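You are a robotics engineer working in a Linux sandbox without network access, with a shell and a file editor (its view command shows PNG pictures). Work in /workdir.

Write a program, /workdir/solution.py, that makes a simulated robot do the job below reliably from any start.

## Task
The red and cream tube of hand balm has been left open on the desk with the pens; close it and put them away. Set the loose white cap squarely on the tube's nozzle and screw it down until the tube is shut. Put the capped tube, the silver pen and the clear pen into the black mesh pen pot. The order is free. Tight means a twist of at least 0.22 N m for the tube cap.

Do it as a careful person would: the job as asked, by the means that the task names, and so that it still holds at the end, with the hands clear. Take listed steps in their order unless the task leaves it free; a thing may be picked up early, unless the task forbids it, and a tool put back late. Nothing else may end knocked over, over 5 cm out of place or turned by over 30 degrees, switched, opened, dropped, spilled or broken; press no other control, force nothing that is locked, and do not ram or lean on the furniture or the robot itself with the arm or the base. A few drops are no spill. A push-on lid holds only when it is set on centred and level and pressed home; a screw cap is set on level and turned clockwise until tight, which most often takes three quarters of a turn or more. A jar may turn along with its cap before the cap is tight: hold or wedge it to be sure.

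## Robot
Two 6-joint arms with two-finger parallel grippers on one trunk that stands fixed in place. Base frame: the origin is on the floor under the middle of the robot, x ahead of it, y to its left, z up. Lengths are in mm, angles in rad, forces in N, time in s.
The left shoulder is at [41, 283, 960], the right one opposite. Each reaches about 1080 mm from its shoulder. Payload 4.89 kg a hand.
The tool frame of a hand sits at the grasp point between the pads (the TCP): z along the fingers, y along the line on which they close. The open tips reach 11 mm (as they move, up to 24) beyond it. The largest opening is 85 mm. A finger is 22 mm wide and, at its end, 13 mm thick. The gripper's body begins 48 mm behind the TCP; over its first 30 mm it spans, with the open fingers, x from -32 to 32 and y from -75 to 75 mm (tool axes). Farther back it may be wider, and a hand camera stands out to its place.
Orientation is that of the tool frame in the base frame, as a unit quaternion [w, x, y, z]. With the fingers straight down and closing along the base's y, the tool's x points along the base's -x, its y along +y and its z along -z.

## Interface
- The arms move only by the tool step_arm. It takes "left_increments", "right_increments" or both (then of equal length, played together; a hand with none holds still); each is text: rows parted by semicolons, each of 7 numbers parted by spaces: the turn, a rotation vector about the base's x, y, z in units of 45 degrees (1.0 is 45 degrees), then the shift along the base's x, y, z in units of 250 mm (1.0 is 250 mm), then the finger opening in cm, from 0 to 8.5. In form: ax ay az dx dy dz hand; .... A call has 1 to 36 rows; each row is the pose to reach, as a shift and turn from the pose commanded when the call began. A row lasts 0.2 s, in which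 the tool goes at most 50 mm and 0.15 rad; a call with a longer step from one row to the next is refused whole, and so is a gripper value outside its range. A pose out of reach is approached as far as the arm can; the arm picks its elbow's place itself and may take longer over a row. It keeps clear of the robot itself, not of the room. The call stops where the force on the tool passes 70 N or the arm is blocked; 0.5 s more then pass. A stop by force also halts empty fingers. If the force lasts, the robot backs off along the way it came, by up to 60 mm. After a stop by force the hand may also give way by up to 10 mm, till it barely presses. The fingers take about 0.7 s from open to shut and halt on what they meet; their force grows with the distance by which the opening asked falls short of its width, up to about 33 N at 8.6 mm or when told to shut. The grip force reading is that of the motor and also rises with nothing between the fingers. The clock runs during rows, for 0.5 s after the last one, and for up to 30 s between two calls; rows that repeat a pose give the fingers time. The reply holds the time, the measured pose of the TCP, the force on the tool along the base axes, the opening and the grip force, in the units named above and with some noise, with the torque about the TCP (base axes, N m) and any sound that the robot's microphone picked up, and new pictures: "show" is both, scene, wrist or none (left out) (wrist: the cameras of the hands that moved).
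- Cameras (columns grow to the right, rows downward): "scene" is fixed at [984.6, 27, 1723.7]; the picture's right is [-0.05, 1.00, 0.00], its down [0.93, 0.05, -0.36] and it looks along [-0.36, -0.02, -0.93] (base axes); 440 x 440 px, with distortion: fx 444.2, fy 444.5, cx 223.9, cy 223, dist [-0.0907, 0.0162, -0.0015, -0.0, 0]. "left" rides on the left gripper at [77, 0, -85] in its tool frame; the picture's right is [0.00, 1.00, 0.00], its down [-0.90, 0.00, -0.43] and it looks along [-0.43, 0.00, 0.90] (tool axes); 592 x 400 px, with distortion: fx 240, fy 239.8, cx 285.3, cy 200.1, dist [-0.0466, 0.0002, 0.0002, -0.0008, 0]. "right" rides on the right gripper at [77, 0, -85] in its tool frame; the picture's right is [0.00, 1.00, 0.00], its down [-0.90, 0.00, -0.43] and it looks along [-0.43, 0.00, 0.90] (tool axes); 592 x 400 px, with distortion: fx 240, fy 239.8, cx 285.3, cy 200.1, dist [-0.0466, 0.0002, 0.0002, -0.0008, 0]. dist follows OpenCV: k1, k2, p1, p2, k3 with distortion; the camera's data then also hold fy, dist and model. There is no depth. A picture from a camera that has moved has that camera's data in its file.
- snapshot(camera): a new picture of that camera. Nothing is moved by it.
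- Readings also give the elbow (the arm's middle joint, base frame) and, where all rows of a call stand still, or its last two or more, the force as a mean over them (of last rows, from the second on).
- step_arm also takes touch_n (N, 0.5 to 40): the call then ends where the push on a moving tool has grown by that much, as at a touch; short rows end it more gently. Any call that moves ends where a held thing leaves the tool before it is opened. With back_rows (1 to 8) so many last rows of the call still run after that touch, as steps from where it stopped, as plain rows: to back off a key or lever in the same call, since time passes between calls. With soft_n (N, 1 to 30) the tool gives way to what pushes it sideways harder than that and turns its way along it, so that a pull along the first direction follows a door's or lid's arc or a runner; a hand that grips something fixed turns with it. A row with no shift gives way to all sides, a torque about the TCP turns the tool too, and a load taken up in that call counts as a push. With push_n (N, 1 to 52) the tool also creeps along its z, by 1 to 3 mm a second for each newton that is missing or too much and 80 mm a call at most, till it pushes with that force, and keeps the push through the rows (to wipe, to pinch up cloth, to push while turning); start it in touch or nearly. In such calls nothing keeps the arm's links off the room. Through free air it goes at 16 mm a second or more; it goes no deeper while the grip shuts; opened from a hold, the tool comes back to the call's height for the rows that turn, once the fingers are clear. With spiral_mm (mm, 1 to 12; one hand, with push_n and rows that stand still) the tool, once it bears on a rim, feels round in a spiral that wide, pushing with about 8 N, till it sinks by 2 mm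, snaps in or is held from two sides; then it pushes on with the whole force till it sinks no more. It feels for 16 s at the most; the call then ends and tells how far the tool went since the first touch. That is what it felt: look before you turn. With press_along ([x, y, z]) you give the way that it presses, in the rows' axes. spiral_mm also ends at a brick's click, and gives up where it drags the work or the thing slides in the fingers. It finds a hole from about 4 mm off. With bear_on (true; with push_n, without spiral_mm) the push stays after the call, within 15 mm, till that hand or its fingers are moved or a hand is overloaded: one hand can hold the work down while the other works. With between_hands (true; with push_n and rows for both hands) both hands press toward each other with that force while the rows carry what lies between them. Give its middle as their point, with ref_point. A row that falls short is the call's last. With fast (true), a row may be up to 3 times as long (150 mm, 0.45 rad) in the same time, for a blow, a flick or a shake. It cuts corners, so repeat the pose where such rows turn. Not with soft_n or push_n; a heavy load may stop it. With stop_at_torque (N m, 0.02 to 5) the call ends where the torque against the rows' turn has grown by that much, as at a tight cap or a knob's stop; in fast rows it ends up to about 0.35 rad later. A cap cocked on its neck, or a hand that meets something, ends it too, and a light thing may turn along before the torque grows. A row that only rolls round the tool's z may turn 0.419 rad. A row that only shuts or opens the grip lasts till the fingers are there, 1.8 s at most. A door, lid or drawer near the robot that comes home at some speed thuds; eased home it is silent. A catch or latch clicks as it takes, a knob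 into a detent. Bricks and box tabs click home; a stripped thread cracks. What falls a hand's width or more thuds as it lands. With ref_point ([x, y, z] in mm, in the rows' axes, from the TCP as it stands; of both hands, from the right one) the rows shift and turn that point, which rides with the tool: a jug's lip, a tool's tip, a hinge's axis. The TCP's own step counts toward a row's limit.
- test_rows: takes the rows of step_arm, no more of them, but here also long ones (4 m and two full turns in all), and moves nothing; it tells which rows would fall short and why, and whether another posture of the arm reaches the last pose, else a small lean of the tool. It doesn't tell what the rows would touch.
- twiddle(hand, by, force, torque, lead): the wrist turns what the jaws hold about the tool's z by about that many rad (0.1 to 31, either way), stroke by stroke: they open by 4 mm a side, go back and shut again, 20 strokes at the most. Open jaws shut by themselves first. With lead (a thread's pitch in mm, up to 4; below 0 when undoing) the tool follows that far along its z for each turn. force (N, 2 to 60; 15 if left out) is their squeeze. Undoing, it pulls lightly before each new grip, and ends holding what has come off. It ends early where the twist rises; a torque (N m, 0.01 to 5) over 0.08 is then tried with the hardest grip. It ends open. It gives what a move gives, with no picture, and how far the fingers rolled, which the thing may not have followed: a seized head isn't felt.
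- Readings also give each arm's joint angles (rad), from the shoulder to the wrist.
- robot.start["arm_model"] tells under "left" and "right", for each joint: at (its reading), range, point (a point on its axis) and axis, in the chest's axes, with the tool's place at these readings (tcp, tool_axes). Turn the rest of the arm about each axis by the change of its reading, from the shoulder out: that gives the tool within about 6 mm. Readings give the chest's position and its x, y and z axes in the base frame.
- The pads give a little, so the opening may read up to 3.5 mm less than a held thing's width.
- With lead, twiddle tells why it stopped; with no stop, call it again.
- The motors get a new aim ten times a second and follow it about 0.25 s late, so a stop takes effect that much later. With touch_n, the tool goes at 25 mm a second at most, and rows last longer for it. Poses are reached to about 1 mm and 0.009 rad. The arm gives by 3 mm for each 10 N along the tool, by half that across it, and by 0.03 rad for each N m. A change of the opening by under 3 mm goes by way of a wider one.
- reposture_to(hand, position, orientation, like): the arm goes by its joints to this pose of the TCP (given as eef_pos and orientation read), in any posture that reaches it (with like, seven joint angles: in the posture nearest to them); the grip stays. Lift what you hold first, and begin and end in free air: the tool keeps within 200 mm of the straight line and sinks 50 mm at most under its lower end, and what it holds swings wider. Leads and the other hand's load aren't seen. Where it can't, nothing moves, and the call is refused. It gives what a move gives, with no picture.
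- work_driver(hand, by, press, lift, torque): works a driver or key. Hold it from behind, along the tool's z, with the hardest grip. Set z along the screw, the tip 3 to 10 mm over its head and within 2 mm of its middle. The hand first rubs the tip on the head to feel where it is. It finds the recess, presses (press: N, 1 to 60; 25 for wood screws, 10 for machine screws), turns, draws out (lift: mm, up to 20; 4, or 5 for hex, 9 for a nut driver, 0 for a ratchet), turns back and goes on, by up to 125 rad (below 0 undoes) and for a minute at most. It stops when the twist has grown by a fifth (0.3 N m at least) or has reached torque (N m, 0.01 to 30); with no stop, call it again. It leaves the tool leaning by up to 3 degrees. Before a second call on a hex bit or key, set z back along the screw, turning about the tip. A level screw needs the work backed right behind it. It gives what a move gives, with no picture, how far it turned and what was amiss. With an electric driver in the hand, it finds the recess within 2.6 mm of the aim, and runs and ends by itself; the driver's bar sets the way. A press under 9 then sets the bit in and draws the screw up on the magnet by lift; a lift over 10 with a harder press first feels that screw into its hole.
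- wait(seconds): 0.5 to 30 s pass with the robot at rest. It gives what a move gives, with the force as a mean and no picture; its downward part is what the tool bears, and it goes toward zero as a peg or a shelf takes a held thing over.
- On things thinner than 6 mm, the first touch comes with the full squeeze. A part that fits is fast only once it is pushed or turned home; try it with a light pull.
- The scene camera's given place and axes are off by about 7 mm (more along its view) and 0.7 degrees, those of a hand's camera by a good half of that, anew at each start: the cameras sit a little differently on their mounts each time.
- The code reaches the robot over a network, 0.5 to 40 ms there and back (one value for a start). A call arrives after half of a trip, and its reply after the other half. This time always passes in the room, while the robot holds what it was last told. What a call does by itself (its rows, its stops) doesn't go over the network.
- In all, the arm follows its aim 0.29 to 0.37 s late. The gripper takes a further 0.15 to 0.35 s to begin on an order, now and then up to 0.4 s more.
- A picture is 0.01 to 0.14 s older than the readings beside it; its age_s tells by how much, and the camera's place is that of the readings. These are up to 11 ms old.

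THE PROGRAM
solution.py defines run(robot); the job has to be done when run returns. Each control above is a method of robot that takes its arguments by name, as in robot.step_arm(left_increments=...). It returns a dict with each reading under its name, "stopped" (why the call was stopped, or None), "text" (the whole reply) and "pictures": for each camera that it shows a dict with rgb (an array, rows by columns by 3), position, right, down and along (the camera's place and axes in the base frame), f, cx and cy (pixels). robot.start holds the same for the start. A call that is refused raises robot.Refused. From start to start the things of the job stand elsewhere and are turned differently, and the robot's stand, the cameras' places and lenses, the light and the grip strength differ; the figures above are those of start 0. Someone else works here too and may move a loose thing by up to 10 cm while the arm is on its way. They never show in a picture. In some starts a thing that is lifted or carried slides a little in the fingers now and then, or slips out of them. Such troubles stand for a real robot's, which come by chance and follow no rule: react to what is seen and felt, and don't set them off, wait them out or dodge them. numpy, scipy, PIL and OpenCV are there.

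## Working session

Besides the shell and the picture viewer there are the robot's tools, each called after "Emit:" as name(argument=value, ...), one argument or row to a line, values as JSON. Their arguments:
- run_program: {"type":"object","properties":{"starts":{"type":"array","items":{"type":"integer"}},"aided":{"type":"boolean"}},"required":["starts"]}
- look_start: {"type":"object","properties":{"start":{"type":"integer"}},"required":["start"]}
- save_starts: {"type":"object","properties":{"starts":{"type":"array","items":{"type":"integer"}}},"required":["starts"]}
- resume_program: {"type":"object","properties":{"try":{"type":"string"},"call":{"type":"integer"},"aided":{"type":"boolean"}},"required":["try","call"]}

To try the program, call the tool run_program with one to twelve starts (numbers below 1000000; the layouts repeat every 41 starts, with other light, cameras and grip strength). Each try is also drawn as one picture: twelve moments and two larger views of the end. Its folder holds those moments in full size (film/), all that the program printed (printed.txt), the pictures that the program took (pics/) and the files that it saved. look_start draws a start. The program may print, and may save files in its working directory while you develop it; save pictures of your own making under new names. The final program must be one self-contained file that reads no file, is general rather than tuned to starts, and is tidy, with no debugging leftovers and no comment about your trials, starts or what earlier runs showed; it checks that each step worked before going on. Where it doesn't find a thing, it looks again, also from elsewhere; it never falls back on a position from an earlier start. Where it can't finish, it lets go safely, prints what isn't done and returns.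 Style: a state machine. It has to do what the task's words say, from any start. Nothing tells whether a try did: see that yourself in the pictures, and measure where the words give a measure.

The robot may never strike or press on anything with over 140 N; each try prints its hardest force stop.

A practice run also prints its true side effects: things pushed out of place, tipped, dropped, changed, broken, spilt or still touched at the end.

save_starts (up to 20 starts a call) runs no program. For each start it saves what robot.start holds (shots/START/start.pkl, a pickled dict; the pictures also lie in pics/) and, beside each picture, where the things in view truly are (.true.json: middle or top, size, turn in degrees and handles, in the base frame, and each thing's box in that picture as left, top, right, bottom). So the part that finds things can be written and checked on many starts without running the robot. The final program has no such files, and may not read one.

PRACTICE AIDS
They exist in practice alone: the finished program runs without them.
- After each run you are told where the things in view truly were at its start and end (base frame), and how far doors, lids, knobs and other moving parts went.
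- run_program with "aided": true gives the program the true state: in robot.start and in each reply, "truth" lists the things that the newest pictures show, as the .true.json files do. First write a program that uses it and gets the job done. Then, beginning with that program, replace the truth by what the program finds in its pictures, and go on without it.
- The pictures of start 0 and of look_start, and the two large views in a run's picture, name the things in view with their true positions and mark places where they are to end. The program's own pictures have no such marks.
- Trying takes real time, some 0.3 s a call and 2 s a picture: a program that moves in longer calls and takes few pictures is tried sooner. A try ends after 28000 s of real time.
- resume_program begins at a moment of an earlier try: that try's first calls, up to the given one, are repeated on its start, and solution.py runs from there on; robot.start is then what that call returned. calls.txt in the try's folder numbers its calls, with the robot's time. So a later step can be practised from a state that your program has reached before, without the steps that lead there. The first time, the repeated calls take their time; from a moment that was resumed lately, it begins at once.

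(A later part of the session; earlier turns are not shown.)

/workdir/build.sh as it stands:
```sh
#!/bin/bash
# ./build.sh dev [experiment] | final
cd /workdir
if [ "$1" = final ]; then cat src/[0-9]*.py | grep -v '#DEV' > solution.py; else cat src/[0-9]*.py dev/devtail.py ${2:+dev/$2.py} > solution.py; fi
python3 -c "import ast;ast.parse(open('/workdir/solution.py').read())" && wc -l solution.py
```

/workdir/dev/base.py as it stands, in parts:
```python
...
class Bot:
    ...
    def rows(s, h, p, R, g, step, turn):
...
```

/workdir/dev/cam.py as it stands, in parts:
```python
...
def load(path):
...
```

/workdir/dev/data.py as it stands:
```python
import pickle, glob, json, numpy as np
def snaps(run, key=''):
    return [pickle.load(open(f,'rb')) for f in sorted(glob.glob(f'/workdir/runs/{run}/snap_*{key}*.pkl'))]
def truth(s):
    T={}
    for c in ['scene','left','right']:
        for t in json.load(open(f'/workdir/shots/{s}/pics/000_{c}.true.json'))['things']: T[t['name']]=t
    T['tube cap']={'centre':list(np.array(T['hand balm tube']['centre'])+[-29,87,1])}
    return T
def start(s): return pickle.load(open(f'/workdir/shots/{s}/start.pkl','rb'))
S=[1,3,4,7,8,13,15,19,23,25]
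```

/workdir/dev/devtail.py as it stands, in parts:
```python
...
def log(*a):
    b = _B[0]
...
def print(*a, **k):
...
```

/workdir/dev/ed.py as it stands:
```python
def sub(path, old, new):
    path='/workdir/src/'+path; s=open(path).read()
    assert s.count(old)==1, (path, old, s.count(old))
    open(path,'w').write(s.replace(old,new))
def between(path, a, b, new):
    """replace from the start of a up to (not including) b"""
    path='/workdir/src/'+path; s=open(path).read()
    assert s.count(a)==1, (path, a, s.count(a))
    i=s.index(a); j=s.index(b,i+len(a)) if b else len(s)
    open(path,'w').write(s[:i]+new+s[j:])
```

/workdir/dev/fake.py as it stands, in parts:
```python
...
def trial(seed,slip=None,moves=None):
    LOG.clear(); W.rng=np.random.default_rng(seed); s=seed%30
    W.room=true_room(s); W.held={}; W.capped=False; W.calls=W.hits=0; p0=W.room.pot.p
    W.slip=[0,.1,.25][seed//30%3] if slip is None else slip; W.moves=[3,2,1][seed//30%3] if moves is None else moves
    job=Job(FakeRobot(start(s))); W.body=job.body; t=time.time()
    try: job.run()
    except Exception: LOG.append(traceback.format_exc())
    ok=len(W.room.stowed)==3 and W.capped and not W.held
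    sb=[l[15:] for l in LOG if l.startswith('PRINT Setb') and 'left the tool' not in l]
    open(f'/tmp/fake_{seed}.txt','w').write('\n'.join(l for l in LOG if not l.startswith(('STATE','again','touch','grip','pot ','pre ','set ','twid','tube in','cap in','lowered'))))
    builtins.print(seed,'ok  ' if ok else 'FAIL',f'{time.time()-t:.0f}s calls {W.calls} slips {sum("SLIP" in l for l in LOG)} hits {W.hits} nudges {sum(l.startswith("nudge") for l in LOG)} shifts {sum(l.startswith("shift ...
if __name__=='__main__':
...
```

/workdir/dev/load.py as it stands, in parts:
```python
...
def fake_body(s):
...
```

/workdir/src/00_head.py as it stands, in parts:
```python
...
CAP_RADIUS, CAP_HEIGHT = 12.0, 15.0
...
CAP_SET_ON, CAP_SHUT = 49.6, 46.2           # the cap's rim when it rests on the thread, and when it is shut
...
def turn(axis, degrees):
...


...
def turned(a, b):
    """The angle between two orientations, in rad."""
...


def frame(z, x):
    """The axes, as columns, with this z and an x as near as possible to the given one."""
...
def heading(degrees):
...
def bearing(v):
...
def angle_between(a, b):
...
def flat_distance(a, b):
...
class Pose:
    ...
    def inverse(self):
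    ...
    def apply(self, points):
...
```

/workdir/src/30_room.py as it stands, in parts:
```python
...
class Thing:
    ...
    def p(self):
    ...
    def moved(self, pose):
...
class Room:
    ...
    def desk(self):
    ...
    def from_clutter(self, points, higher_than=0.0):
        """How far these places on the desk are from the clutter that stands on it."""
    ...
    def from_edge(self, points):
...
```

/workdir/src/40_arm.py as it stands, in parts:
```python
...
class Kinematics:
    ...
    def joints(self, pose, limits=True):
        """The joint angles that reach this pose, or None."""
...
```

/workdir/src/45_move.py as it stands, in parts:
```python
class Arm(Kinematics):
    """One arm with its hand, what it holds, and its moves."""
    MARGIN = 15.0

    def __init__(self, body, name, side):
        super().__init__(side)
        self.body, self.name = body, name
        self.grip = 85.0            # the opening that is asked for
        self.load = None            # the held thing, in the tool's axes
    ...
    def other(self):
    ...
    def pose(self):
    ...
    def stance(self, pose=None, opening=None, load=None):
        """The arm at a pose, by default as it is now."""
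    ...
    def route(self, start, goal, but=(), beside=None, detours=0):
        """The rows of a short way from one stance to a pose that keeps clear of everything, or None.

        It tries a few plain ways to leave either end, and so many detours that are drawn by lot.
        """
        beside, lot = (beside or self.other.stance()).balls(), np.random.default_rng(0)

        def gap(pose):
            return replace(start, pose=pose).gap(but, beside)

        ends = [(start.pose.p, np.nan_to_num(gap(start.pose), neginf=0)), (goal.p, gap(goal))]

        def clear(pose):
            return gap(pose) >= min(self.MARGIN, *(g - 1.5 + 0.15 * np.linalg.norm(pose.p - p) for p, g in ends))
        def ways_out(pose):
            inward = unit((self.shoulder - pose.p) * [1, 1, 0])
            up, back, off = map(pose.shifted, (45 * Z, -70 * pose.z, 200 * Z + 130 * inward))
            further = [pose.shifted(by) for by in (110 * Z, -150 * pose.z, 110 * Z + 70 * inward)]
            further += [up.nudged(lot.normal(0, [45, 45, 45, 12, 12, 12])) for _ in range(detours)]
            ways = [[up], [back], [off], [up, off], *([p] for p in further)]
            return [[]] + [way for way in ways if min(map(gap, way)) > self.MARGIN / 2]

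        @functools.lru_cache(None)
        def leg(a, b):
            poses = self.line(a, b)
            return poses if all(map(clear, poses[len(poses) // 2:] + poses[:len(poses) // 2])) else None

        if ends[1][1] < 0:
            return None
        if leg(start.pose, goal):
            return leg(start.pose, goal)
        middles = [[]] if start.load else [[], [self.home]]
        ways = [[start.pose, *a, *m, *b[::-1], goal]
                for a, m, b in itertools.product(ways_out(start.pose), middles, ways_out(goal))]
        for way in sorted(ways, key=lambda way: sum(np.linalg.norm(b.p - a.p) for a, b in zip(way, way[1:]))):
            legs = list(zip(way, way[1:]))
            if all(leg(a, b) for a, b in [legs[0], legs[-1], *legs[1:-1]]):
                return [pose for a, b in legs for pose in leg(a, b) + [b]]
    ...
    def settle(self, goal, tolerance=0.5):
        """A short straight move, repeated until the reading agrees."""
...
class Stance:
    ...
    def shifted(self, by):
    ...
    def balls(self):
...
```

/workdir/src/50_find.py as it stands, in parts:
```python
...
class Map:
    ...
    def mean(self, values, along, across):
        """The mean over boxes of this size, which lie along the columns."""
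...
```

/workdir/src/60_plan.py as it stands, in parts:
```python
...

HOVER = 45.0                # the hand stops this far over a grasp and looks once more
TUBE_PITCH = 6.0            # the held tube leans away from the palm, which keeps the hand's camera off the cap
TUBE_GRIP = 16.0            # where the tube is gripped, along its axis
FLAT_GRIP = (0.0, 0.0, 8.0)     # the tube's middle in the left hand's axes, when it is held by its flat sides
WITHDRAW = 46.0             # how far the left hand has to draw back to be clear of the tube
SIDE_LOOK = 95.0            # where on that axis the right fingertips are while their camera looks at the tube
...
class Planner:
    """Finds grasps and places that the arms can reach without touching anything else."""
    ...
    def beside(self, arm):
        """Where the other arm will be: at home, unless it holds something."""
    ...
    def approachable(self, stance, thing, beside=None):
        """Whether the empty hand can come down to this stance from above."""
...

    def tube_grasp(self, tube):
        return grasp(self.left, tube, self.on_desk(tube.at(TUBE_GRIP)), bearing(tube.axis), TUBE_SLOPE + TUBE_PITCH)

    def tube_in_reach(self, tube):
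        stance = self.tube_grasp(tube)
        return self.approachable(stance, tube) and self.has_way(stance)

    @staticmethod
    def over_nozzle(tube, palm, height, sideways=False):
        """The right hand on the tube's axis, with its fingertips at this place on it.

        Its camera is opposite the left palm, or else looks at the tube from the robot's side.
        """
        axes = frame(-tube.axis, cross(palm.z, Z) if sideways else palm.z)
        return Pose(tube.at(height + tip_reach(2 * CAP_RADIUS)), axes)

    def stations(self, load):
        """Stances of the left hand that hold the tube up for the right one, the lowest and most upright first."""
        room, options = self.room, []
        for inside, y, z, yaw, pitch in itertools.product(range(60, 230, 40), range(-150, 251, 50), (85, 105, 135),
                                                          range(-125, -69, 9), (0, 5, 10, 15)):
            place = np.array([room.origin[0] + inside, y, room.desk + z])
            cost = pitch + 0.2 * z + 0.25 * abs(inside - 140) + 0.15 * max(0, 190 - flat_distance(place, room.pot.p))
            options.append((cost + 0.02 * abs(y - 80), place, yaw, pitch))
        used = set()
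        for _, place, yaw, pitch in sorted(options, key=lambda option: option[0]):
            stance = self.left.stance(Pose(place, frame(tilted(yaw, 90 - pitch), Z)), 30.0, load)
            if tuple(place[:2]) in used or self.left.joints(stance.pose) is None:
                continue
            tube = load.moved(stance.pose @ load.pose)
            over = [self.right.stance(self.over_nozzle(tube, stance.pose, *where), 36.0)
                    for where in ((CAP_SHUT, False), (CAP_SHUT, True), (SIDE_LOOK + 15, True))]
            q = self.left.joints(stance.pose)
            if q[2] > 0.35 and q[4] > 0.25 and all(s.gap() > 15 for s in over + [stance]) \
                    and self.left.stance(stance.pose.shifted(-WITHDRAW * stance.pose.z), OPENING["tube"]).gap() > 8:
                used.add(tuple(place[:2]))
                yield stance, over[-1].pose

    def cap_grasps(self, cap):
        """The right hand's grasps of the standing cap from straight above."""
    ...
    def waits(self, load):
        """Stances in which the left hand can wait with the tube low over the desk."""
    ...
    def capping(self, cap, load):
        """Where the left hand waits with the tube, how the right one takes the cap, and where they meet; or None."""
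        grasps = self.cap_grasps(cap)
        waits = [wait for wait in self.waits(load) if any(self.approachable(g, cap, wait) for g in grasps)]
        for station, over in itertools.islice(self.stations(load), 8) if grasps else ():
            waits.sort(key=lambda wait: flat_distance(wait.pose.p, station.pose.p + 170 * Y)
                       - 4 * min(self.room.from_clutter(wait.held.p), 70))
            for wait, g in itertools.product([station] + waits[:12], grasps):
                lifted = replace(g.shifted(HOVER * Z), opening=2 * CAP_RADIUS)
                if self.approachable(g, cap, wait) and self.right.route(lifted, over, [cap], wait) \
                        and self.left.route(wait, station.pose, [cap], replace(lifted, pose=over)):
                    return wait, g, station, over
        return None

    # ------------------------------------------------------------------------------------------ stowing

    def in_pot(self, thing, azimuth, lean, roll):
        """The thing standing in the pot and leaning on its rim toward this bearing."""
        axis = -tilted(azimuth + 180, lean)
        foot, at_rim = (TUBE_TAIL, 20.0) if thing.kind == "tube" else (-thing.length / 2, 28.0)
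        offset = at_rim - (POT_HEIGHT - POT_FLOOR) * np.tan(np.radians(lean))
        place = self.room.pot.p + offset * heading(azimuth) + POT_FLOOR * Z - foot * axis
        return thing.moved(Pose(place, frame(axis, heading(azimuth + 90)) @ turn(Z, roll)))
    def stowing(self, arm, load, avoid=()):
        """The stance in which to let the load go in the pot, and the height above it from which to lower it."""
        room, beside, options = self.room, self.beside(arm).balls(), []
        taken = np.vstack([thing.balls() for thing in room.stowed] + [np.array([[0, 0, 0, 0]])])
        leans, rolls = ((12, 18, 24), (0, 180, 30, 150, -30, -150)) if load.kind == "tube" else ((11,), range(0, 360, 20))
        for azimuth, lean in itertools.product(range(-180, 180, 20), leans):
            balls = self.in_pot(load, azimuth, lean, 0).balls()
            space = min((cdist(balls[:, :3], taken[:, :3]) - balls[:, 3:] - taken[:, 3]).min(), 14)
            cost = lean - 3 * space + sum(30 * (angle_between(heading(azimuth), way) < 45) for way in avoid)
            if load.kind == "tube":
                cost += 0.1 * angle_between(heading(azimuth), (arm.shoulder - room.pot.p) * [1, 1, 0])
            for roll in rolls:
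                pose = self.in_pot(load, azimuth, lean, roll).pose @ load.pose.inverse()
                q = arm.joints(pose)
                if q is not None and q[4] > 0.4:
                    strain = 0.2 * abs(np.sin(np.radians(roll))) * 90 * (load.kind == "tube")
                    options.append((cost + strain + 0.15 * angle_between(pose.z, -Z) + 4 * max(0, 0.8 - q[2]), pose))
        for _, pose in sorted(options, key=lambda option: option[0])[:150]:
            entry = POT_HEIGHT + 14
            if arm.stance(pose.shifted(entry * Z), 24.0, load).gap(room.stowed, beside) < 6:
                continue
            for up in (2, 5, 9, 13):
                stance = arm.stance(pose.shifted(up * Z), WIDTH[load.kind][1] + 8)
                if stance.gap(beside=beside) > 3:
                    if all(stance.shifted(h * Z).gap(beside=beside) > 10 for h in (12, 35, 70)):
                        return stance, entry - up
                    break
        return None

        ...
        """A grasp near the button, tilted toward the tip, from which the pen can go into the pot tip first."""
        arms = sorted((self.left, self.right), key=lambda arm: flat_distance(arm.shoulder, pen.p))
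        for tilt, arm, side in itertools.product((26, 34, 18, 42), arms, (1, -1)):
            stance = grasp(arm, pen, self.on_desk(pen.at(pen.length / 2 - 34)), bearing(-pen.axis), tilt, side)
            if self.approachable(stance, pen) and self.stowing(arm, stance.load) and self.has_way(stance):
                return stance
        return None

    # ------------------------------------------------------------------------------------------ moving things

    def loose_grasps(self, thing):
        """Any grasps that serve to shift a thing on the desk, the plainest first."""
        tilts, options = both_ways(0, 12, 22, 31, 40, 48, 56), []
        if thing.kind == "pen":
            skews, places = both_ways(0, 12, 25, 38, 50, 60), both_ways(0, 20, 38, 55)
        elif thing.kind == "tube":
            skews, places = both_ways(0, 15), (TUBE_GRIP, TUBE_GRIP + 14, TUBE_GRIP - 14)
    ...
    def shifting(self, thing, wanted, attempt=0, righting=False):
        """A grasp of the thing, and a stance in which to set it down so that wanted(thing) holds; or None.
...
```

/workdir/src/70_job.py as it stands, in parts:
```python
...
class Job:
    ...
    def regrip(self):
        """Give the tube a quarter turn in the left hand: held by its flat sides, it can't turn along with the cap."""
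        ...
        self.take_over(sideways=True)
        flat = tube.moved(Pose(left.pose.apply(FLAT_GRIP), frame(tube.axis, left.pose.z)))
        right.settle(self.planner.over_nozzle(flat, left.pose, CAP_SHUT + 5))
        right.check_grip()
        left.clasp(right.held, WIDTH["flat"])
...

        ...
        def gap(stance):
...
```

View /workdir/pics/a.png

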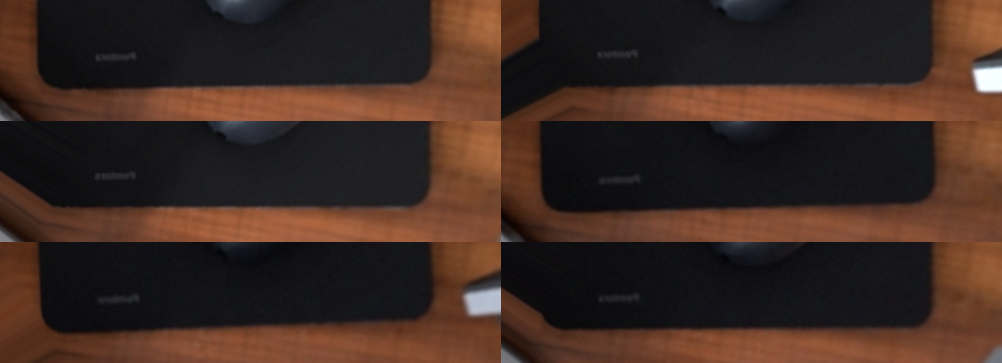

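```bash
cd /workdir/dev; python3 - <<'E'
from ed import *
between('45_move.py','''        if ends[1][1] < 0:
            return None''','    # ------------------------------------------------------------------------------------------ moving','''        def best(firsts, middles, lasts):
            ways = [[start.pose, *a, *m, *b[::-1], goal] for a, m, b in itertools.product(firsts, middles, lasts)]
            for way in sorted(ways, key=lambda way: sum(cost(a, b) for a, b in zip(way, way[1:]))):
                legs = list(zip(way, way[1:]))
                if all(leg(a, b) for a, b in [legs[0], legs[-1], *legs[1:-1]]):
                    return [pose for a, b in legs for pose in leg(a, b) + [b]]
            return None

        if ends[1][1] < 0:
            return None
        return best([[]], [[]] + self.low_ways(replace(start, pose=goal)), [[]]) \\
            or best(ways_out(start.pose), [[]] if start.load else [[], [self.home]], ways_out(goal))

    def low_ways(self, goal):
        """Ways for a load to stay low over the desk until it is under its goal or beside it."""
        rise = goal.held.balls()[:, 2].min() - self.body.room.desk - HOVER if goal.load else 0
        besides = [100 * heading(yaw) for yaw in range(-135, 136, 45)]
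        ways = [[goal.pose.shifted(beside - rise * Z), goal.pose.shifted(beside)] for beside in besides]
        return ways + [[goal.pose.shifted(-rise * Z)]] if rise > 30 else []

''')
sub('45_move.py','''        def best(firsts''','''        @functools.lru_cache(None)
        def cost(a, b):
            """A leg's length, with a surcharge where a load that slipped could bounce off the desk."""
            places = np.linspace(a.apply(start.load.p), b.apply(start.load.p), 5) if start.load else None
            risk = np.maximum(40 + places[:, 2] - room.desk - room.from_edge(places), 0).mean() if start.load else 0
            return (np.linalg.norm(b.p - a.p) + 30 * turned(a.R, b.R)) * (1 + risk / 20)

        def best(firsts''')
sub('45_move.py','''        beside, lot = (beside or''','''        room, beside, lot = self.body.room, (beside or''')
sub('45_move.py','''class Arm(Kinematics):''','''HOVER = 45.0                # a load is carried this high, and the hand looks once more from this far over a grasp


class Arm(Kinematics):''')
sub('60_plan.py','''HOVER = 45.0                # the hand stops this far over a grasp and looks once more
''','')
sub('60_plan.py','''            if load.kind == "tube":
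                cost += 0.1 * angle_between(heading(azimuth), (arm.shoulder - room.pot.p) * [1, 1, 0])
''','''            cost += 0.4 * max(0, 70 - room.from_edge(room.pot.p + 130 * heading(azimuth)))     # where it would topple
''')
sub('60_plan.py','''4 * max(0, 0.8 - q[2]), pose))''','''30 * max(0, 0.6 - q[2]), pose))''')
sub('60_plan.py','range(-125, -69, 9), (0, 5, 10, 15)):','range(-125, -69, 9), (0, 5, 10, 15, 20)):')
sub('60_plan.py','0.25 * abs(inside - 140)','0.2 * abs(inside - 180)')
between('60_plan.py','''            over = [self.right.stance(''','''                used.add''','''            flat = self.flat_gripped(tube, stance.pose)
            over = [self.right.stance(self.over_nozzle(held, stance.pose, height, sideways), 36.0)
                    for held, height, sideways in ((tube, CAP_SHUT, False), (tube, CAP_SHUT, True),
                                                   (flat, CAP_SHUT + 5, False), (tube, SIDE_LOOK + 15, True))]
            q, withdrawn = self.left.joints(stance.pose), replace(stance.shifted(-WITHDRAW * stance.pose.z), load=None)
            if q[2] > 0.35 and q[4] > 0.25 and all(self.right.joints(s.pose, limits=False)[2] > 0.42 for s in over) \\
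                    and all(s.gap() > 15 for s in over + [stance]) and withdrawn.gap() > 12:
''')
sub('60_plan.py','''    def stations(self, load):''','''    @staticmethod
    def flat_gripped(tube, palm):
        """The tube as it sits in the left hand after a quarter turn."""
        return tube.moved(Pose(palm.apply(FLAT_GRIP), frame(tube.axis, palm.z)))

    def stations(self, load):''')
sub('70_job.py','''        flat = tube.moved(Pose(left.pose.apply(FLAT_GRIP), frame(tube.axis, left.pose.z)))
        right.settle(self.planner.over_nozzle(flat, left.pose, CAP_SHUT + 5))''','''        right.settle(self.planner.over_nozzle(self.planner.flat_gripped(tube, left.pose), left.pose, CAP_SHUT + 5))''')
E
cat > t42.py <<'E'
from load import *
def corners(rows,load):
    out=[]
    for a,b in zip(rows,rows[1:]):
        if a is b: h=load.moved(a@load.pose); out.append(f'({room.from_edge(h.p):.0f},{h.p[1]:.0f},{h.balls()[:,2].min()-room.desk:.0f})')
    return ''.join(out)+f' {len(rows)}r'
for s in map(int,sys.argv[1:]):
    b=fake_body(s); P=Planner(b); room=b.room; tube,cap,*pens=room.things; t=time.time()
    g=P.tube_grasp(tube); msg=[f'{s}: x{room.origin[0]:.0f} pot({room.from_edge(room.pot.p):.0f},{room.pot.p[1]:.0f})']
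    if not P.cap_grasps(cap):
        r=P.shifting(cap,P.cap_grasps)
        cap2=r[1].load.moved(r[1].pose@r[1].load.pose); room.things[1]=cap2; cap=cap2
    room.things=room.things[1:]; c=P.capping(cap,g.load)
    if not c: print(msg,'NO CAPPING'); continue
    wait,cg,st,over=c
    msg.append(f'cap({room.from_edge(cap.p):.0f},{cap.p[1]:.0f}) '+corners(b.right.route(replace(cg.shifted(45*Z),opening=24),over,[cap],wait),cg.load))
    msg.append(f'st({room.from_edge(st.pose.p):.0f},{st.pose.p[1]:.0f},{st.pose.p[2]-room.desk:.0f}) {bearing(st.pose.z):.0f}/{angle_between(st.pose.z,-Z):.0f}')
    tb=P.flat_gripped(g.load.moved(st.pose@g.load.pose),st.pose); tb.capped=True; H=P.over_nozzle(tb,st.pose,51); load=tb.moved(H.inverse()@tb.pose); room.things=pens
    r=P.stowing(b.right,load); h=load.moved(r[0].pose@load.pose); rows=b.right.route(b.right.stance(H,24,load),r[0].pose.shifted(r[1]*Z))
    msg.append(f'lean {bearing(h.axis):.0f}/{angle_between(h.axis,Z):.0f} '+(corners(rows,load) if rows else 'NOROUTE'))
    print(' '.join(msg),f'{time.time()-t:.0f}s',flush=True)
E
export OMP_NUM_THREADS=1 OPENBLAS_NUM_THREADS=1; python3 t42.py $(seq 0 2 29) > /tmp/a.txt & python3 t42.py $(seq 1 2 29) > /tmp/b.txt; wait; cat /tmp/a.txt /tmp/b.txt | sort -n
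```

```text
0: x650 pot(74,-132) cap(75,200) (132,25,45)(132,25,189) 20r st(140,50,85) -107/90 lean -60/12 (178,-140,45)(178,-140,118)(78,-140,118) 43r 8s
1: x650 pot(143,-30) cap(100,175) (130,116,232)(130,116,187) 20r st(140,150,85) -107/85 lean -120/12 (209,33,45)(209,33,118)(139,-38,118) 22r 7s
2: x700 pot(101,-143) cap(75,125) (173,-2,179) 12r st(180,50,85) -98/75 lean -100/12 (199,-152,45)(199,-152,118)(99,-152,118) 23r 6s
3: x750 pot(70,-186) cap(75,75) (133,-2,45)(133,-2,179) 19r st(140,50,85) -98/75 lean -80/12 (142,-265,45)(142,-265,118)(72,-195,118) 47r 6s
4: x700 pot(221,-220) cap(75,125) (173,-2,45)(173,-2,179) 19r st(180,50,85) -98/75 lean -180/12 (212,-120,45)(212,-120,118)(212,-220,118) 16r 6s
5: x650 pot(97,-43) cap(100,175) (167,58,183) 13r st(180,100,85) -107/80 lean -100/12 (195,-52,45)(195,-52,118)(95,-52,118) 25r 6s
6: x700 pot(79,-111) cap(50,175) (110,-33,289)(173,-2,179) 21r st(180,50,85) -98/75 lean -60/12 (154,-189,45)(154,-189,118)(83,-119,118) 45r 8s
7: x650 pot(106,-42) cap(75,200) (167,108,45)(167,108,183) 20r st(180,150,85) -107/80 lean -100/12 (204,-51,45)(204,-51,118)(104,-51,118) 25r 6s
8: x750 pot(108,-27) cap(50,100) (50,116,45)(50,116,187) 20r st(60,150,85) -107/85 lean -100/12 (36,35,45)(36,35,118)(106,-36,118) 25r 6s
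9: x650 pot(135,-136) cap(100,175) (167,58,45)(167,58,183) 20r st(180,100,85) -107/80 lean -120/12 (201,-73,45)(201,-73,118)(131,-144,118) 22r 7s
10: x700 pot(113,-131) cap(75,125) (173,-2,179) 12r st(180,50,85) -98/75 lean -100/12 (182,-69,45)(182,-69,118)(111,-140,118) 23r 7s
11: x750 pot(42,-50) cap(75,75) (132,40,174) 8r st(140,100,85) -98/70 lean -60/12 (117,-128,45)(117,-128,118)(46,-58,118) 45r 6s
12: x650 pot(95,-83) cap(75,200) (75,200,98)(167,58,293)(167,58,183) 20r st(180,100,85) -107/80 lean -100/12 (193,-92,45)(193,-92,118)(93,-92,118) 25r 7s
13: x700 pot(93,-150) cap(75,125) (173,-2,45)(173,-2,179) 19r st(180,50,85) -98/75 lean -100/12 (191,-159,45)(191,-159,118)(91,-159,118) 23r 7s
14: x700 pot(118,-85) cap(75,125) (68,21,293)(127,58,183) 20r st(140,100,85) -107/80 lean -100/12 (187,-23,45)(187,-23,118)(116,-94,118) 25r 8s
15: x650 pot(40,-49) cap(120,130) (103,127,45)(103,127,183)(174,57,183) 24r st(180,100,85) -98/80 lean -60/12 (144,-57,45)(144,-57,118)(44,-57,118) 44r 7s
16: x750 pot(146,-104) cap(75,75) (94,57,45)(94,57,183) 19r st(100,100,85) -98/80 lean -120/12 (142,-12,45)(142,-12,118)(142,-112,118) 21r 5s
17: x750 pot(89,-203) cap(75,75) (133,-2,45)(133,-2,179) 19r st(140,50,85) -98/75 lean -80/12 (161,-282,45)(161,-282,118)(91,-212,118) 47r 6s
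18: x750 pot(101,-143) cap(75,75) (133,-2,179) 12r st(140,50,85) -98/75 lean -100/12 (99,-52,45)(99,-52,118)(99,-152,118) 23r 6s
19: x750 pot(119,-37) cap(75,75) (50,116,187) 13r st(60,150,85) -107/85 lean -100/12 (47,25,45)(47,25,118)(117,-46,118) 25r 5s
20: x750 pot(74,-104) cap(50,100) (94,57,45)(94,57,183) 19r st(100,100,85) -98/80 lean -60/12 (78,-12,45)(78,-12,118)(78,-112,118) 44r 7s
21: x700 pot(108,-42) cap(75,125) (90,116,45)(90,116,187) 20r st(100,150,85) -107/85 lean -100/12 (106,49,45)(106,49,118)(106,-51,118) 25r 6s
22: x700 pot(70,10) cap(50,175) (173,-2,179) 12r st(180,50,85) -98/75 lean -60/12 (145,-68,45)(145,-68,118)(74,2,118) 45r 8s
23: x700 pot(185,-134) cap(50,175) (110,-33,289)(173,-2,179) 21r st(180,50,85) -98/75 lean -140/12 (178,-40,45)(178,-40,118)(178,-140,118) 18r 7s
24: x750 pot(103,-20) cap(50,100) (50,116,187) 13r st(60,150,85) -107/85 lean -100/12 (31,42,45)(31,42,118)(101,-29,118) 25r 6s
25: x750 pot(166,-81) cap(75,75) (94,57,45)(94,57,183) 19r st(100,100,85) -98/80 lean -120/12 (91,-18,45)(91,-18,118)(162,-89,118) 21r 5s
26: x700 pot(104,-233) cap(75,125) (173,-2,45)(173,-2,179) 19r st(180,50,85) -98/75 lean -100/12 (202,-242,45)(202,-242,118)(102,-242,118) 23r 6s
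27: x750 pot(62,-113) cap(75,75) (133,-2,179) 12r st(140,50,85) -98/75 lean -60/12 (137,-191,45)(137,-191,118)(66,-121,118) 45r 6s
28: x700 pot(143,-55) cap(50,175) (90,116,45)(90,116,187) 20r st(100,150,85) -107/85 lean -120/12 (139,37,45)(139,37,118)(139,-63,118) 22r 7s
29: x650 pot(66,-83) cap(120,130) (103,127,45)(103,127,183)(174,57,183) 24r st(180,100,85) -98/80 lean -60/12 (170,-91,45)(170,-91,118)(70,-91,118) 44r 6s
```

```bash
cd /workdir/dev; python3 - <<'E'
from ed import *
between('60_plan.py','''        for station, over in itertools.islice(self.stations(load), 8)''','    # ------------------------------------------------------------------------------------------ stowing','''        stations = list(itertools.islice(self.stations(load), 8)) if grasps else []
        for ceiling, (station, over) in itertools.product((20, 300), stations):
            waits.sort(key=lambda wait: flat_distance(wait.pose.p, station.pose.p + 170 * Y)
                       - 4 * min(self.room.from_clutter(wait.held.p), 70))
            for wait, g in itertools.product([station] + waits[:12], grasps):
                lifted = replace(g.shifted(HOVER * Z), opening=2 * CAP_RADIUS)
                way = self.approachable(g, cap, wait) and self.right.route(lifted, over, [cap], wait)
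                if way and max(pose.p[2] for pose in way) < over.p[2] + ceiling \\
                        and self.left.route(wait, station.pose, [cap], replace(lifted, pose=over)):
                    return wait, g, station, over
        return None

''')
sub('60_plan.py','''range(60, 230, 40), range(-150, 251, 50), (85, 105, 135),''','''range(60, 190, 20), range(-150, 251, 50), (85, 105, 135),''')
sub('60_plan.py','(0, 5, 10, 15, 20)):','(0, 5, 10, 15, 20, 25)):')
sub('60_plan.py','0.2 * abs(inside - 180)','((180 - inside) / 18) ** 2')
sub('60_plan.py','''                    strain = 0.2 * abs(np.sin(np.radians(roll))) * 90 * (load.kind == "tube")
''','''                    strain = 18 * abs(np.sin(np.radians(roll))) * (load.kind == "tube") + 4 * np.abs(q - now).max()
''')
sub('60_plan.py','''        room, beside, options = self.room, self.beside(arm).balls(), []
        taken''','''        room, beside, now, options = self.room, self.beside(arm).balls(), arm.joints(arm.pose, limits=False), []
        taken''')
E
sed -i 's/    r=P.stowing(b.right,load); h=/    put(b.right,H); r=P.stowing(b.right,load); h=/' t42.py
export OMP_NUM_THREADS=1 OPENBLAS_NUM_THREADS=1; python3 t42.py 0 6 8 12 14 20 22 24 28 16> /tmp/a.txt & python3 t42.py 1 3 11 15 19 21 23 25 29 > /tmp/b.txt; wait; cat /tmp/a.txt /tmp/b.txt | sort -n
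```

```text
0: x650 pot(74,-132) cap(75,200) (132,25,45)(132,25,189) 20r st(140,50,85) -107/90 lean -20/12 (153,-64,45)(153,-64,118)(82,-135,118) 15r 8s
6: x700 pot(79,-111) cap(50,175) (127,58,45)(127,58,183) 20r st(140,100,85) -107/80 lean -20/12 (87,-114,163)(87,-114,118) 13r 7s
8: x750 pot(108,-27) cap(50,100) (132,40,174) 12r st(140,100,85) -98/70 lean -80/12 (39,35,45)(39,35,118)(110,-36,118) 21r 7s
12: x650 pot(95,-83) cap(75,200) (150,66,45)(150,66,187) 20r st(160,100,85) -107/85 lean -20/12 (174,-157,45)(174,-157,118)(103,-86,118) 20r 7s
14: x700 pot(118,-85) cap(75,125) (127,58,183) 17r st(140,100,85) -107/80 lean -40/12 (54,-20,45)(54,-20,118)(125,-91,118) 15r 7s
20: x750 pot(74,-104) cap(50,100) (152,-10,174) 12r st(160,50,85) -98/70 lean -40/12 (150,-23,175)(81,-110,118) 15r 8s
22: x700 pot(70,10) cap(50,175) (153,48,179) 16r st(160,100,85) -98/75 lean -40/12 (159,92,151)(77,4,118) 13r 10s
24: x750 pot(103,-20) cap(50,100) (50,100,98)(132,40,174) 15r st(140,100,85) -98/70 lean -80/12 (34,42,45)(34,42,118)(105,-29,118) 21r 8s
28: x700 pot(143,-55) cap(50,175) (127,58,183) 13r st(140,100,85) -107/80 lean -60/12 (77,8,45)(77,8,118)(147,-63,118) 17r 8s
1: x650 pot(143,-30) cap(100,175) (130,116,187) 13r st(140,150,85) -107/85 lean -40/12 (79,35,45)(79,35,118)(150,-36,118) 15r 8s
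3: x750 pot(70,-186) cap(75,75) (153,-52,179) 12r st(160,0,85) -98/75 lean -20/12 (78,-189,163)(78,-189,118) 13r 7s
11: x750 pot(42,-50) cap(75,75) (132,40,174) 8r st(140,100,85) -98/70 lean -20/12 (130,27,175)(50,-53,118) 13r 7s
15: x650 pot(40,-49) cap(120,130) (103,127,45)(103,127,183)(174,57,183) 24r st(180,100,85) -98/80 lean 0/12 (119,-120,45)(119,-120,118)(49,-49,118) 18r 8s
19: x750 pot(119,-37) cap(75,75) (75,75,98)(132,40,174) 15r st(140,100,85) -98/70 lean -80/12 (50,25,45)(50,25,118)(121,-46,118) 21r 7s
21: x700 pot(108,-42) cap(75,125) (125,100,179) 13r st(140,150,85) -107/75 lean -40/12 (44,23,45)(44,23,118)(115,-48,118) 15r 7s
23: x700 pot(185,-134) cap(50,175) (127,58,45)(127,58,183) 20r st(140,100,85) -107/80 lean 140/12 (178,-28,45)(178,-28,118)(178,-128,118) 15r 8s
25: x750 pot(166,-81) cap(75,75) (132,40,174) 12r st(140,100,85) -98/70 lean -140/12 (89,-16,45)(89,-16,118)(159,-87,118) 18r 7s
29: x650 pot(66,-83) cap(120,130) (103,127,45)(103,127,183)(174,57,183) 24r st(180,100,85) -98/80 lean 0/12 (145,-154,45)(145,-154,118)(75,-83,118) 19r 7s
```

```bash
cd /workdir/dev; python3 - <<'E'
from ed import *
between('45_move.py','''    def low_ways(self, goal):''','''    # ------------------------------------------------------------------------------------------ moving''','''    @staticmethod
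    def rising_ways(start, goal):
        """Ways for a load to get up to a higher goal: at once, or else under the goal or beside it."""
        if not start.load:
            return []
        low, high = (replace(start, pose=pose).held.balls()[:, 2].min() for pose in (start.pose, goal))
        rise, besides = (high - low) * Z, [100 * heading(yaw) for yaw in range(-135, 136, 45)]
        ways = [[goal.shifted(beside - rise), goal.shifted(beside)] for beside in besides]
        return ways + [[start.pose.shifted(rise)], [goal.shifted(-rise)]] if rise[2] > 30 else []

''')
sub('45_move.py','self.low_ways(replace(start, pose=goal))','self.rising_ways(start, goal)')
between('45_move.py','''            places = np.linspace(a.apply''','''        def best(firsts''','''            length = np.linalg.norm(b.p - a.p) + 30 * turned(a.R, b.R)
            if not start.load:
                return length
            places = np.linspace(a.apply(start.load.p), b.apply(start.load.p), 7)
            spare = room.from_edge(places) - 20 - 0.6 * (places[:, 2] - room.desk)
            return length * (1 + 10 * np.mean(1 - np.tanh(spare / 40)))

''')
E
export OMP_NUM_THREADS=1 OPENBLAS_NUM_THREADS=1; python3 t42.py 0 2 8 14 20 22 24 28 > /tmp/a.txt & python3 t42.py 1 3 11 15 19 21 25 29 > /tmp/b.txt; wait; cat /tmp/a.txt /tmp/b.txt | sort -n
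cat > exp2.py <<'E'
# forced drops, to practise the recovery
_play = Arm.play
_rng = np.random.default_rng(int(DROP_SEED := 1))
_drops = {}
def _play2(self, poses, **o):
    kind = self.load and self.load.kind + '+' * self.load.capped + self.name[0]
    if kind and not o and len(poses) > 9 and kind in ('capr', 'tube+r', 'penr', 'penl') and self.other.opening != 50 and _drops.get(kind, 0) < 2 \
            and max(p.p[2] for p in poses) > self.body.room.desk + 120 and np.linalg.norm(poses[-1].p - self.pose.p) > 60:
        _drops[kind] = _drops.get(kind, 0) + 1
        k = int(np.random.default_rng(int(self.pose.p.sum() * 10)).integers(len(poses) // 3, len(poses) - 2))
        stopped = _play(self, poses[:k] + poses[k - 1:k] * 2)
        if stopped: return stopped
        room = self.body.room
        log('SLIP forced', self.held, f'seam {bearing(self.held.pose.R[:, 0]):.0f} edge {room.from_edge(self.held.p):.0f} high {self.held.p[2] - room.desk:.0f}')
        self.grip = 50.0; _play(self, [self.pose] * 3); self.grip = 0.0; _play(self, [self.pose] * 3)
        return 'forced drop'
    return _play(self, poses, **o)
Arm.play = _play2
E
cd ..; ./build.sh dev exp2
```

```text
0: x650 pot(74,-132) cap(75,200) (132,25,52)(132,25,189) 20r st(140,50,85) -107/90 lean -20/12 (153,-64,44)(153,-64,118)(82,-135,118) 15r 8s
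1: x650 pot(143,-30) cap(100,175) (130,116,187) 13r st(140,150,85) -107/85 lean -40/12 (138,142,118)(150,-36,118) 12r 8s
2: x700 pot(101,-143) cap(75,125) (127,58,52)(127,58,183) 24r st(140,100,85) -107/80 lean -40/12 (108,-49,41)(108,-49,118)(108,-149,118) 16r 8s
3: x750 pot(70,-186) cap(75,75) (153,-52,52)(153,-52,179) 18r st(160,0,85) -98/75 lean -20/12 (151,-61,181)(78,-189,118) 14r 7s
8: x750 pot(108,-27) cap(50,100) (132,40,174) 12r st(140,100,85) -98/70 lean -80/12 (39,35,40)(39,35,118)(110,-36,118) 21r 8s
11: x750 pot(42,-50) cap(75,75) (132,40,174) 8r st(140,100,85) -98/70 lean -20/12 (130,27,175)(50,-53,118) 13r 6s
14: x700 pot(118,-85) cap(75,125) (127,58,183) 17r st(140,100,85) -107/80 lean -40/12 (54,-20,41)(54,-20,118)(125,-91,118) 15r 8s
15: x650 pot(40,-49) cap(120,130) (174,-43,52)(174,-43,183)(174,57,183) 24r st(180,100,85) -98/80 lean 0/12 (119,-120,41)(119,-120,118)(49,-49,118) 18r 7s
19: x750 pot(119,-37) cap(75,75) (75,75,98)(132,40,174) 15r st(140,100,85) -98/70 lean -80/12 (139,93,118)(121,-46,118) 16r 7s
20: x750 pot(74,-104) cap(50,100) (152,-10,174) 12r st(160,50,85) -98/70 lean -40/12 (150,-23,175)(81,-110,118) 15r 8s
21: x700 pot(108,-42) cap(75,125) (125,100,179) 13r st(140,150,85) -107/75 lean -40/12 (44,23,41)(44,23,118)(115,-48,118) 15r 7s
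22: x700 pot(70,10) cap(50,175) (153,48,179) 16r st(160,100,85) -98/75 lean -40/12 (159,92,151)(77,4,118) 13r 9s
24: x750 pot(103,-20) cap(50,100) (50,100,98)(132,40,174) 15r st(140,100,85) -98/70 lean -80/12 (34,42,40)(34,42,118)(105,-29,118) 21r 7s
25: x750 pot(166,-81) cap(75,75) (132,40,174) 12r st(140,100,85) -98/70 lean -140/12 (89,-16,40)(89,-16,118)(159,-87,118) 18r 7s
28: x700 pot(143,-55) cap(50,175) (127,58,183) 13r st(140,100,85) -107/80 lean -60/12 (138,92,118)(147,-63,118) 12r 7s
29: x650 pot(66,-83) cap(120,130) (174,-43,52)(174,-43,183)(174,57,183) 24r st(180,100,85) -98/80 lean 0/12 (145,-154,41)(145,-154,118)(75,-83,118) 19r 6s
2200 solution.py
```

```bash
cd /workdir/dev; python3 - <<'E'
from ed import *
sub('45_move.py','''        return ways + [[start.pose.shifted(rise)], [goal.shifted(-rise)]] if rise[2] > 30 else []''','''        ways += [[start.pose.shifted(rise + part * (goal.p - start.pose.p) * [1, 1, 0])] for part in (0, 0.25, 0.5)]
        return ways + [[goal.shifted(-rise)]] if rise[2] > 30 else []''')
E
export OMP_NUM_THREADS=1 OPENBLAS_NUM_THREADS=1; python3 t42.py 8 14 > /tmp/a.txt & python3 t42.py 21 24 > /tmp/b.txt; wait; cat /tmp/a.txt /tmp/b.txt | sort -n; cd ..; ./build.sh dev exp2
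cat > dev/slips.py <<'E'
# where slipped things landed
from load import *
import re
NAMES={'tube':['hand balm tube'],'cap':['tube cap'],'pen':['silver pen','clear pen']}
for run in sorted(sum((glob.glob(f'/workdir/runs/{a}*') for a in sys.argv[1:]),[])):
    snaps_=[(int(f.split('snap_')[1].split('_')[0]),f) for f in glob.glob(run+'/snap_*.pkl')]; snaps_.sort()
    for l in open(run+'/log.txt'):
        m=re.match(r'\[(\d+) .*SLIP (forced )?<(\w+) \[(.*?)\] ax (\S+) .*edge (\S+) high (\S+)',l)
        if not m: continue
        n=int(m[1]); p=np.array(m[4].split(),float); land=None; seen={}
        for k,f in [x for x in snaps_ if x[0]>n][:6]:
            for t in pickle.load(open(f,'rb'))['truth'] or []:
                if t['name'] in NAMES[m[3]]: seen.setdefault(t['name'],t)
        before={}
        for k,f in [x for x in snaps_ if x[0]<n and 'scene' in x[1]][-1:]:
            before={t['name']:t for t in pickle.load(open(f,'rb'))['truth'] or []}
        c=[t for nm,t in seen.items() if m[3]!='pen' or nm not in before or np.linalg.norm(np.array(t['centre'])-before[nm]['centre'])>2]
        t=min(c,key=lambda t:flat_distance(t['centre'],p),default=None)
        print(run.split('/')[-1],n,'F' if m[2] else 'real',m[3],'ax',m[5],'edge',m[6],'high',m[7],'->',t and f"d{(np.array(t['centre'])-p)[:2].round()} z{t['centre'][2]:.0f} t{t['tilt']}")
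E
```

```text
8: x750 pot(108,-27) cap(50,100) (132,40,174) 12r st(140,100,85) -98/70 lean -80/12 (39,35,40)(39,35,118)(110,-36,118) 21r 8s
14: x700 pot(118,-85) cap(75,125) (127,58,183) 17r st(140,100,85) -107/80 lean -40/12 (54,-20,41)(54,-20,118)(125,-91,118) 15r 8s
21: x700 pot(108,-42) cap(75,125) (125,100,179) 13r st(140,150,85) -107/75 lean -40/12 (44,23,41)(44,23,118)(115,-48,118) 15r 7s
24: x750 pot(103,-20) cap(50,100) (50,100,98)(132,40,174) 15r st(140,100,85) -98/70 lean -80/12 (34,42,40)(34,42,118)(105,-29,118) 21r 8s
2201 solution.py
```

Emit:
run_program(
  starts=[0,1,16,27],
  aided=true,
)

```text
start 0: the program ran to its end; ended at 1337 s after 600 calls; force stops 0; side effects: balm/cap was dropped, not set down; picture: runs/021_start0/film.png
truly, at the start (base frame, mm): hand balm tube middle [799.0, 143.0, 759.0], turned -1.0 degrees; pen pot middle [724.0, -132.0, 802.0], turned 34.0 degrees; silver pen middle [827.0, 35.0, 758.0], turned -35.0 degrees; clear pen middle [932.0, 59.0, 758.0], turned 109.0 degrees
truly, at the end (base frame, mm): hand balm tube middle [836.0, -304.0, 778.0], turned 26.0 degrees; pen pot middle [721.0, -129.0, 802.0], turned 33.0 degrees; silver pen middle [723.0, -135.0, 816.0], turned -55.0 degrees; clear pen middle [745.0, -118.0, 830.0], turned 20.0 degrees
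truly, parts that move: volume knob turns from 0 (shut) to 270 (open) degrees: 0 at the start, 0 to 0 on the way, 0 at the end; mic gain knob turns from 0 (shut) to 270 (open) degrees: 0 at the start, 0 to 0 on the way, 0 at the end; line gain knob turns from 0 (shut) to 270 (open) degrees: 0 at the start, 0 to 0 on the way, 0 at the end; monitor screen turns from 0 (shut) to 16 (open) degrees: -0 at the start, -0 to -0 on the way, -0 at the end; bench side speaker power button slides from 0 (shut) to 2 (open) mm: -0 at the start, -0 to -0 on the way, -0 at the end; mouse click button slides from 0 (shut) to 1 (open) mm: -0 at the start, -0 to -0 on the way, -0 at the end; earbud case lid turns from 0 (shut) to 100 (open) degrees: -0 at the start, -0 to -0 on the way, -0 at the end; monitor dimmer button slides from 0 (shut) to 2 (open) mm: -0 at the start, -0 to -0 on the way, -0 at the end
Setback: the right hand was stopped: forced drop.
Setback: the right hand was stopped: forced drop.
Setback: the right hand was stopped: forced drop.
Setback: the right hand was stopped: forced drop.
Setback: the left hand was stopped: forced drop.
Setback: the left hand was stopped: forced drop.
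Setback: a close look shows no pen where one seemed to be.
Done: the shut tube and both pens are in the pot.

start 1: the program ran to its end; ended at 1286 s after 562 calls; force stops 0; side effects: none; picture: runs/021_start1/film.png
truly, at the start (base frame, mm): hand balm tube middle [799.0, 93.0, 759.0], turned -1.0 degrees; pen pot middle [793.0, -30.0, 802.0], turned -168.0 degrees; silver pen middle [882.0, -87.0, 758.0], turned 109.0 degrees; clear pen middle [917.0, 131.0, 758.0], turned 89.0 degrees; tube cap middle [770.0, 180.0, 760.0], turned -90.0 degrees
truly, at the end (base frame, mm): hand balm tube middle [810.0, -71.0, 792.0], turned 39.0 degrees; pen pot middle [805.0, -65.0, 802.0], turned -171.0 degrees; silver pen middle [824.0, -79.0, 821.0], turned -112.0 degrees; clear pen middle [825.0, -69.0, 824.0], turned -76.0 degrees
truly, parts that move: volume knob turns from 0 (shut) to 270 (open) degrees: 0 at the start, 0 to 0 on the way, 0 at the end; mic gain knob turns from 0 (shut) to 270 (open) degrees: 0 at the start, 0 to 0 on the way, 0 at the end; line gain knob turns from 0 (shut) to 270 (open) degrees: 0 at the start, 0 to 0 on the way, 0 at the end; monitor screen turns from 0 (shut) to 16 (open) degrees: -0 at the start, -0 to -0 on the way, -0 at the end; monitor dimmer button slides from 0 (shut) to 2 (open) mm: -0 at the start, -0 to -0 on the way, -0 at the end; monitor brighter button slides from 0 (shut) to 2 (open) mm: -0 at the start, -0 to -0 on the way, -0 at the end; bench side speaker power button slides from 0 (shut) to 2 (open) mm: -0 at the start, -0 to -0 on the way, -0 at the end; clear pen button slides from 0 (shut) to 4 (open) mm: -0 at the start, -0 to -0 on the way, -0 at the end
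Setback: the right hand was stopped: forced drop.
Setback: the right hand was stopped: forced drop.
Setback: the right hand was stopped: forced drop.
Setback: the right hand was stopped: forced drop.
Setback: the right hand was stopped: forced drop.
Setback: the right hand was stopped: forced drop.
Setback: the left hand was stopped: forced drop.
Setback: a close look shows no pen where one seemed to be.
Done: the shut tube and both pens are in the pot.

start 16: the program ran to its end; ended at 1148 s after 511 calls; force stops 0; side effects: none; picture: runs/021_start16/film.png
truly, at the start (base frame, mm): hand balm tube middle [899.0, 43.0, 759.0], turned -1.0 degrees; pen pot middle [896.0, -104.0, 802.0], turned 136.0 degrees; silver pen middle [1006.0, -140.0, 758.0], turned 90.0 degrees; clear pen middle [1022.0, 38.0, 758.0], turned -175.0 degrees
truly, at the end (base frame, mm): hand balm tube middle [888.0, -93.0, 799.0], turned 26.0 degrees; pen pot middle [896.0, -104.0, 802.0], turned 136.0 degrees; silver pen middle [903.0, -97.0, 817.0], turned 35.0 degrees; clear pen middle [908.0, -106.0, 821.0], turned 33.0 degrees
truly, parts that move: volume knob turns from 0 (shut) to 270 (open) degrees: 0 at the start, 0 to 0 on the way, 0 at the end; mic gain knob turns from 0 (shut) to 270 (open) degrees: 0 at the start, 0 to 0 on the way, 0 at the end; monitor screen turns from 0 (shut) to 16 (open) degrees: -0 at the start, -0 to -0 on the way, -0 at the end; laptop second ctrl key slides from 0 (shut) to 1 (open) mm: -0 at the start, -0 to -0 on the way, -0 at the end; line gain knob turns from 0 (shut) to 270 (open) degrees: 0 at the start, 0 to 0 on the way, 0 at the end; laptop fn key slides from 0 (shut) to 1 (open) mm: -0 at the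 start, -0 to -0 on the way, -0 at the end; laptop second shift key slides from 0 (shut) to 1 (open) mm: -0 at the start, -0 to -0 on the way, -0 at the end; laptop second alt key slides from 0 (shut) to 1 (open) mm: -0 at the start, -0 to -0 on the way, -0 at the end
Setback: the right hand was stopped: stopped in row 8 (right hand): the held thing left the tool; the commanded pose is now the measured one.
Setback: the right hand was stopped: forced drop.
Setback: the right hand was stopped: forced drop.
Setback: the right hand was stopped: forced drop.
Setback: the right hand was stopped: stopped in row 7 (right hand): the held thing left the tool; the commanded pose is now the measured one.
Setback: the right hand was stopped: forced drop.
Setback: the left hand was stopped: forced drop.
Done: the shut tube and both pens are in the pot.

start 27: the program ran to its end; ended at 1563 s after 675 calls; force stops 0; side effects: balm/cap was dropped, not set down; picture: runs/021_start27/film.png
truly, at the start (base frame, mm): hand balm tube middle [899.0, 93.0, 759.0], turned -1.0 degrees; pen pot middle [812.0, -113.0, 802.0], turned 12.0 degrees; silver pen middle [1028.0, -51.0, 758.0], turned -58.0 degrees; clear pen middle [987.0, 154.0, 758.0], turned 107.0 degrees; grey laptop lid middle [907.0, -450.0, 770.0], turned to -0.0 degrees (shut 0.0, open 105.0); grey laptop middle [908.0, -451.0, 759.0], turned -147.0 degrees
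truly, at the end (base frame, mm): hand balm tube middle [808.0, -115.0, 794.0], turned 118.0 degrees; pen pot middle [804.0, -122.0, 802.0], turned 29.0 degrees; silver pen middle [828.0, -134.0, 832.0], turned 169.0 degrees; clear pen middle [805.0, -141.0, 823.0], turned -28.0 degrees; tube cap middle [783.0, -127.0, 839.0], turned -5.0 degrees
truly, parts that move: grey laptop lid turns from 0 (shut) to 105 (open) degrees: -0 at the start, -0 to -0 on the way, -0 at the end; volume knob turns from 0 (shut) to 270 (open) degrees: 0 at the start, 0 to 0 on the way, 0 at the end; mic gain knob turns from 0 (shut) to 270 (open) degrees: 0 at the start, 0 to 0 on the way, 0 at the end; line gain knob turns from 0 (shut) to 270 (open) degrees: 0 at the start, 0 to 0 on the way, 0 at the end; monitor screen turns from 0 (shut) to 16 (open) degrees: -0 at the start, -0 to -0 on the way, -0 at the end; mouse click button slides from 0 (shut) to 1 (open) mm: -0 at the start, -0 to -0 on the way, -0 at the end; clear pen button slides from 0 (shut) to 4 (open) mm: -0 at the start, -0 to -0 on the way, -0 at the end; monitor dimmer button slides from 0 (shut) to 2 (open) mm: -0 at the start, -0 to -0 on the way, -0 at the end
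Setback: the right hand was stopped: forced drop.
Setback: the right hand was stopped: forced drop.
Setback: the right hand was stopped: forced drop.
Setback: the right hand was stopped: forced drop.
Setback: the left hand was stopped: forced drop.
Setback: the left hand was stopped: forced drop.
Setback: the right hand was stopped: forced drop.
Done: the shut tube and both pens are in the pot.
```

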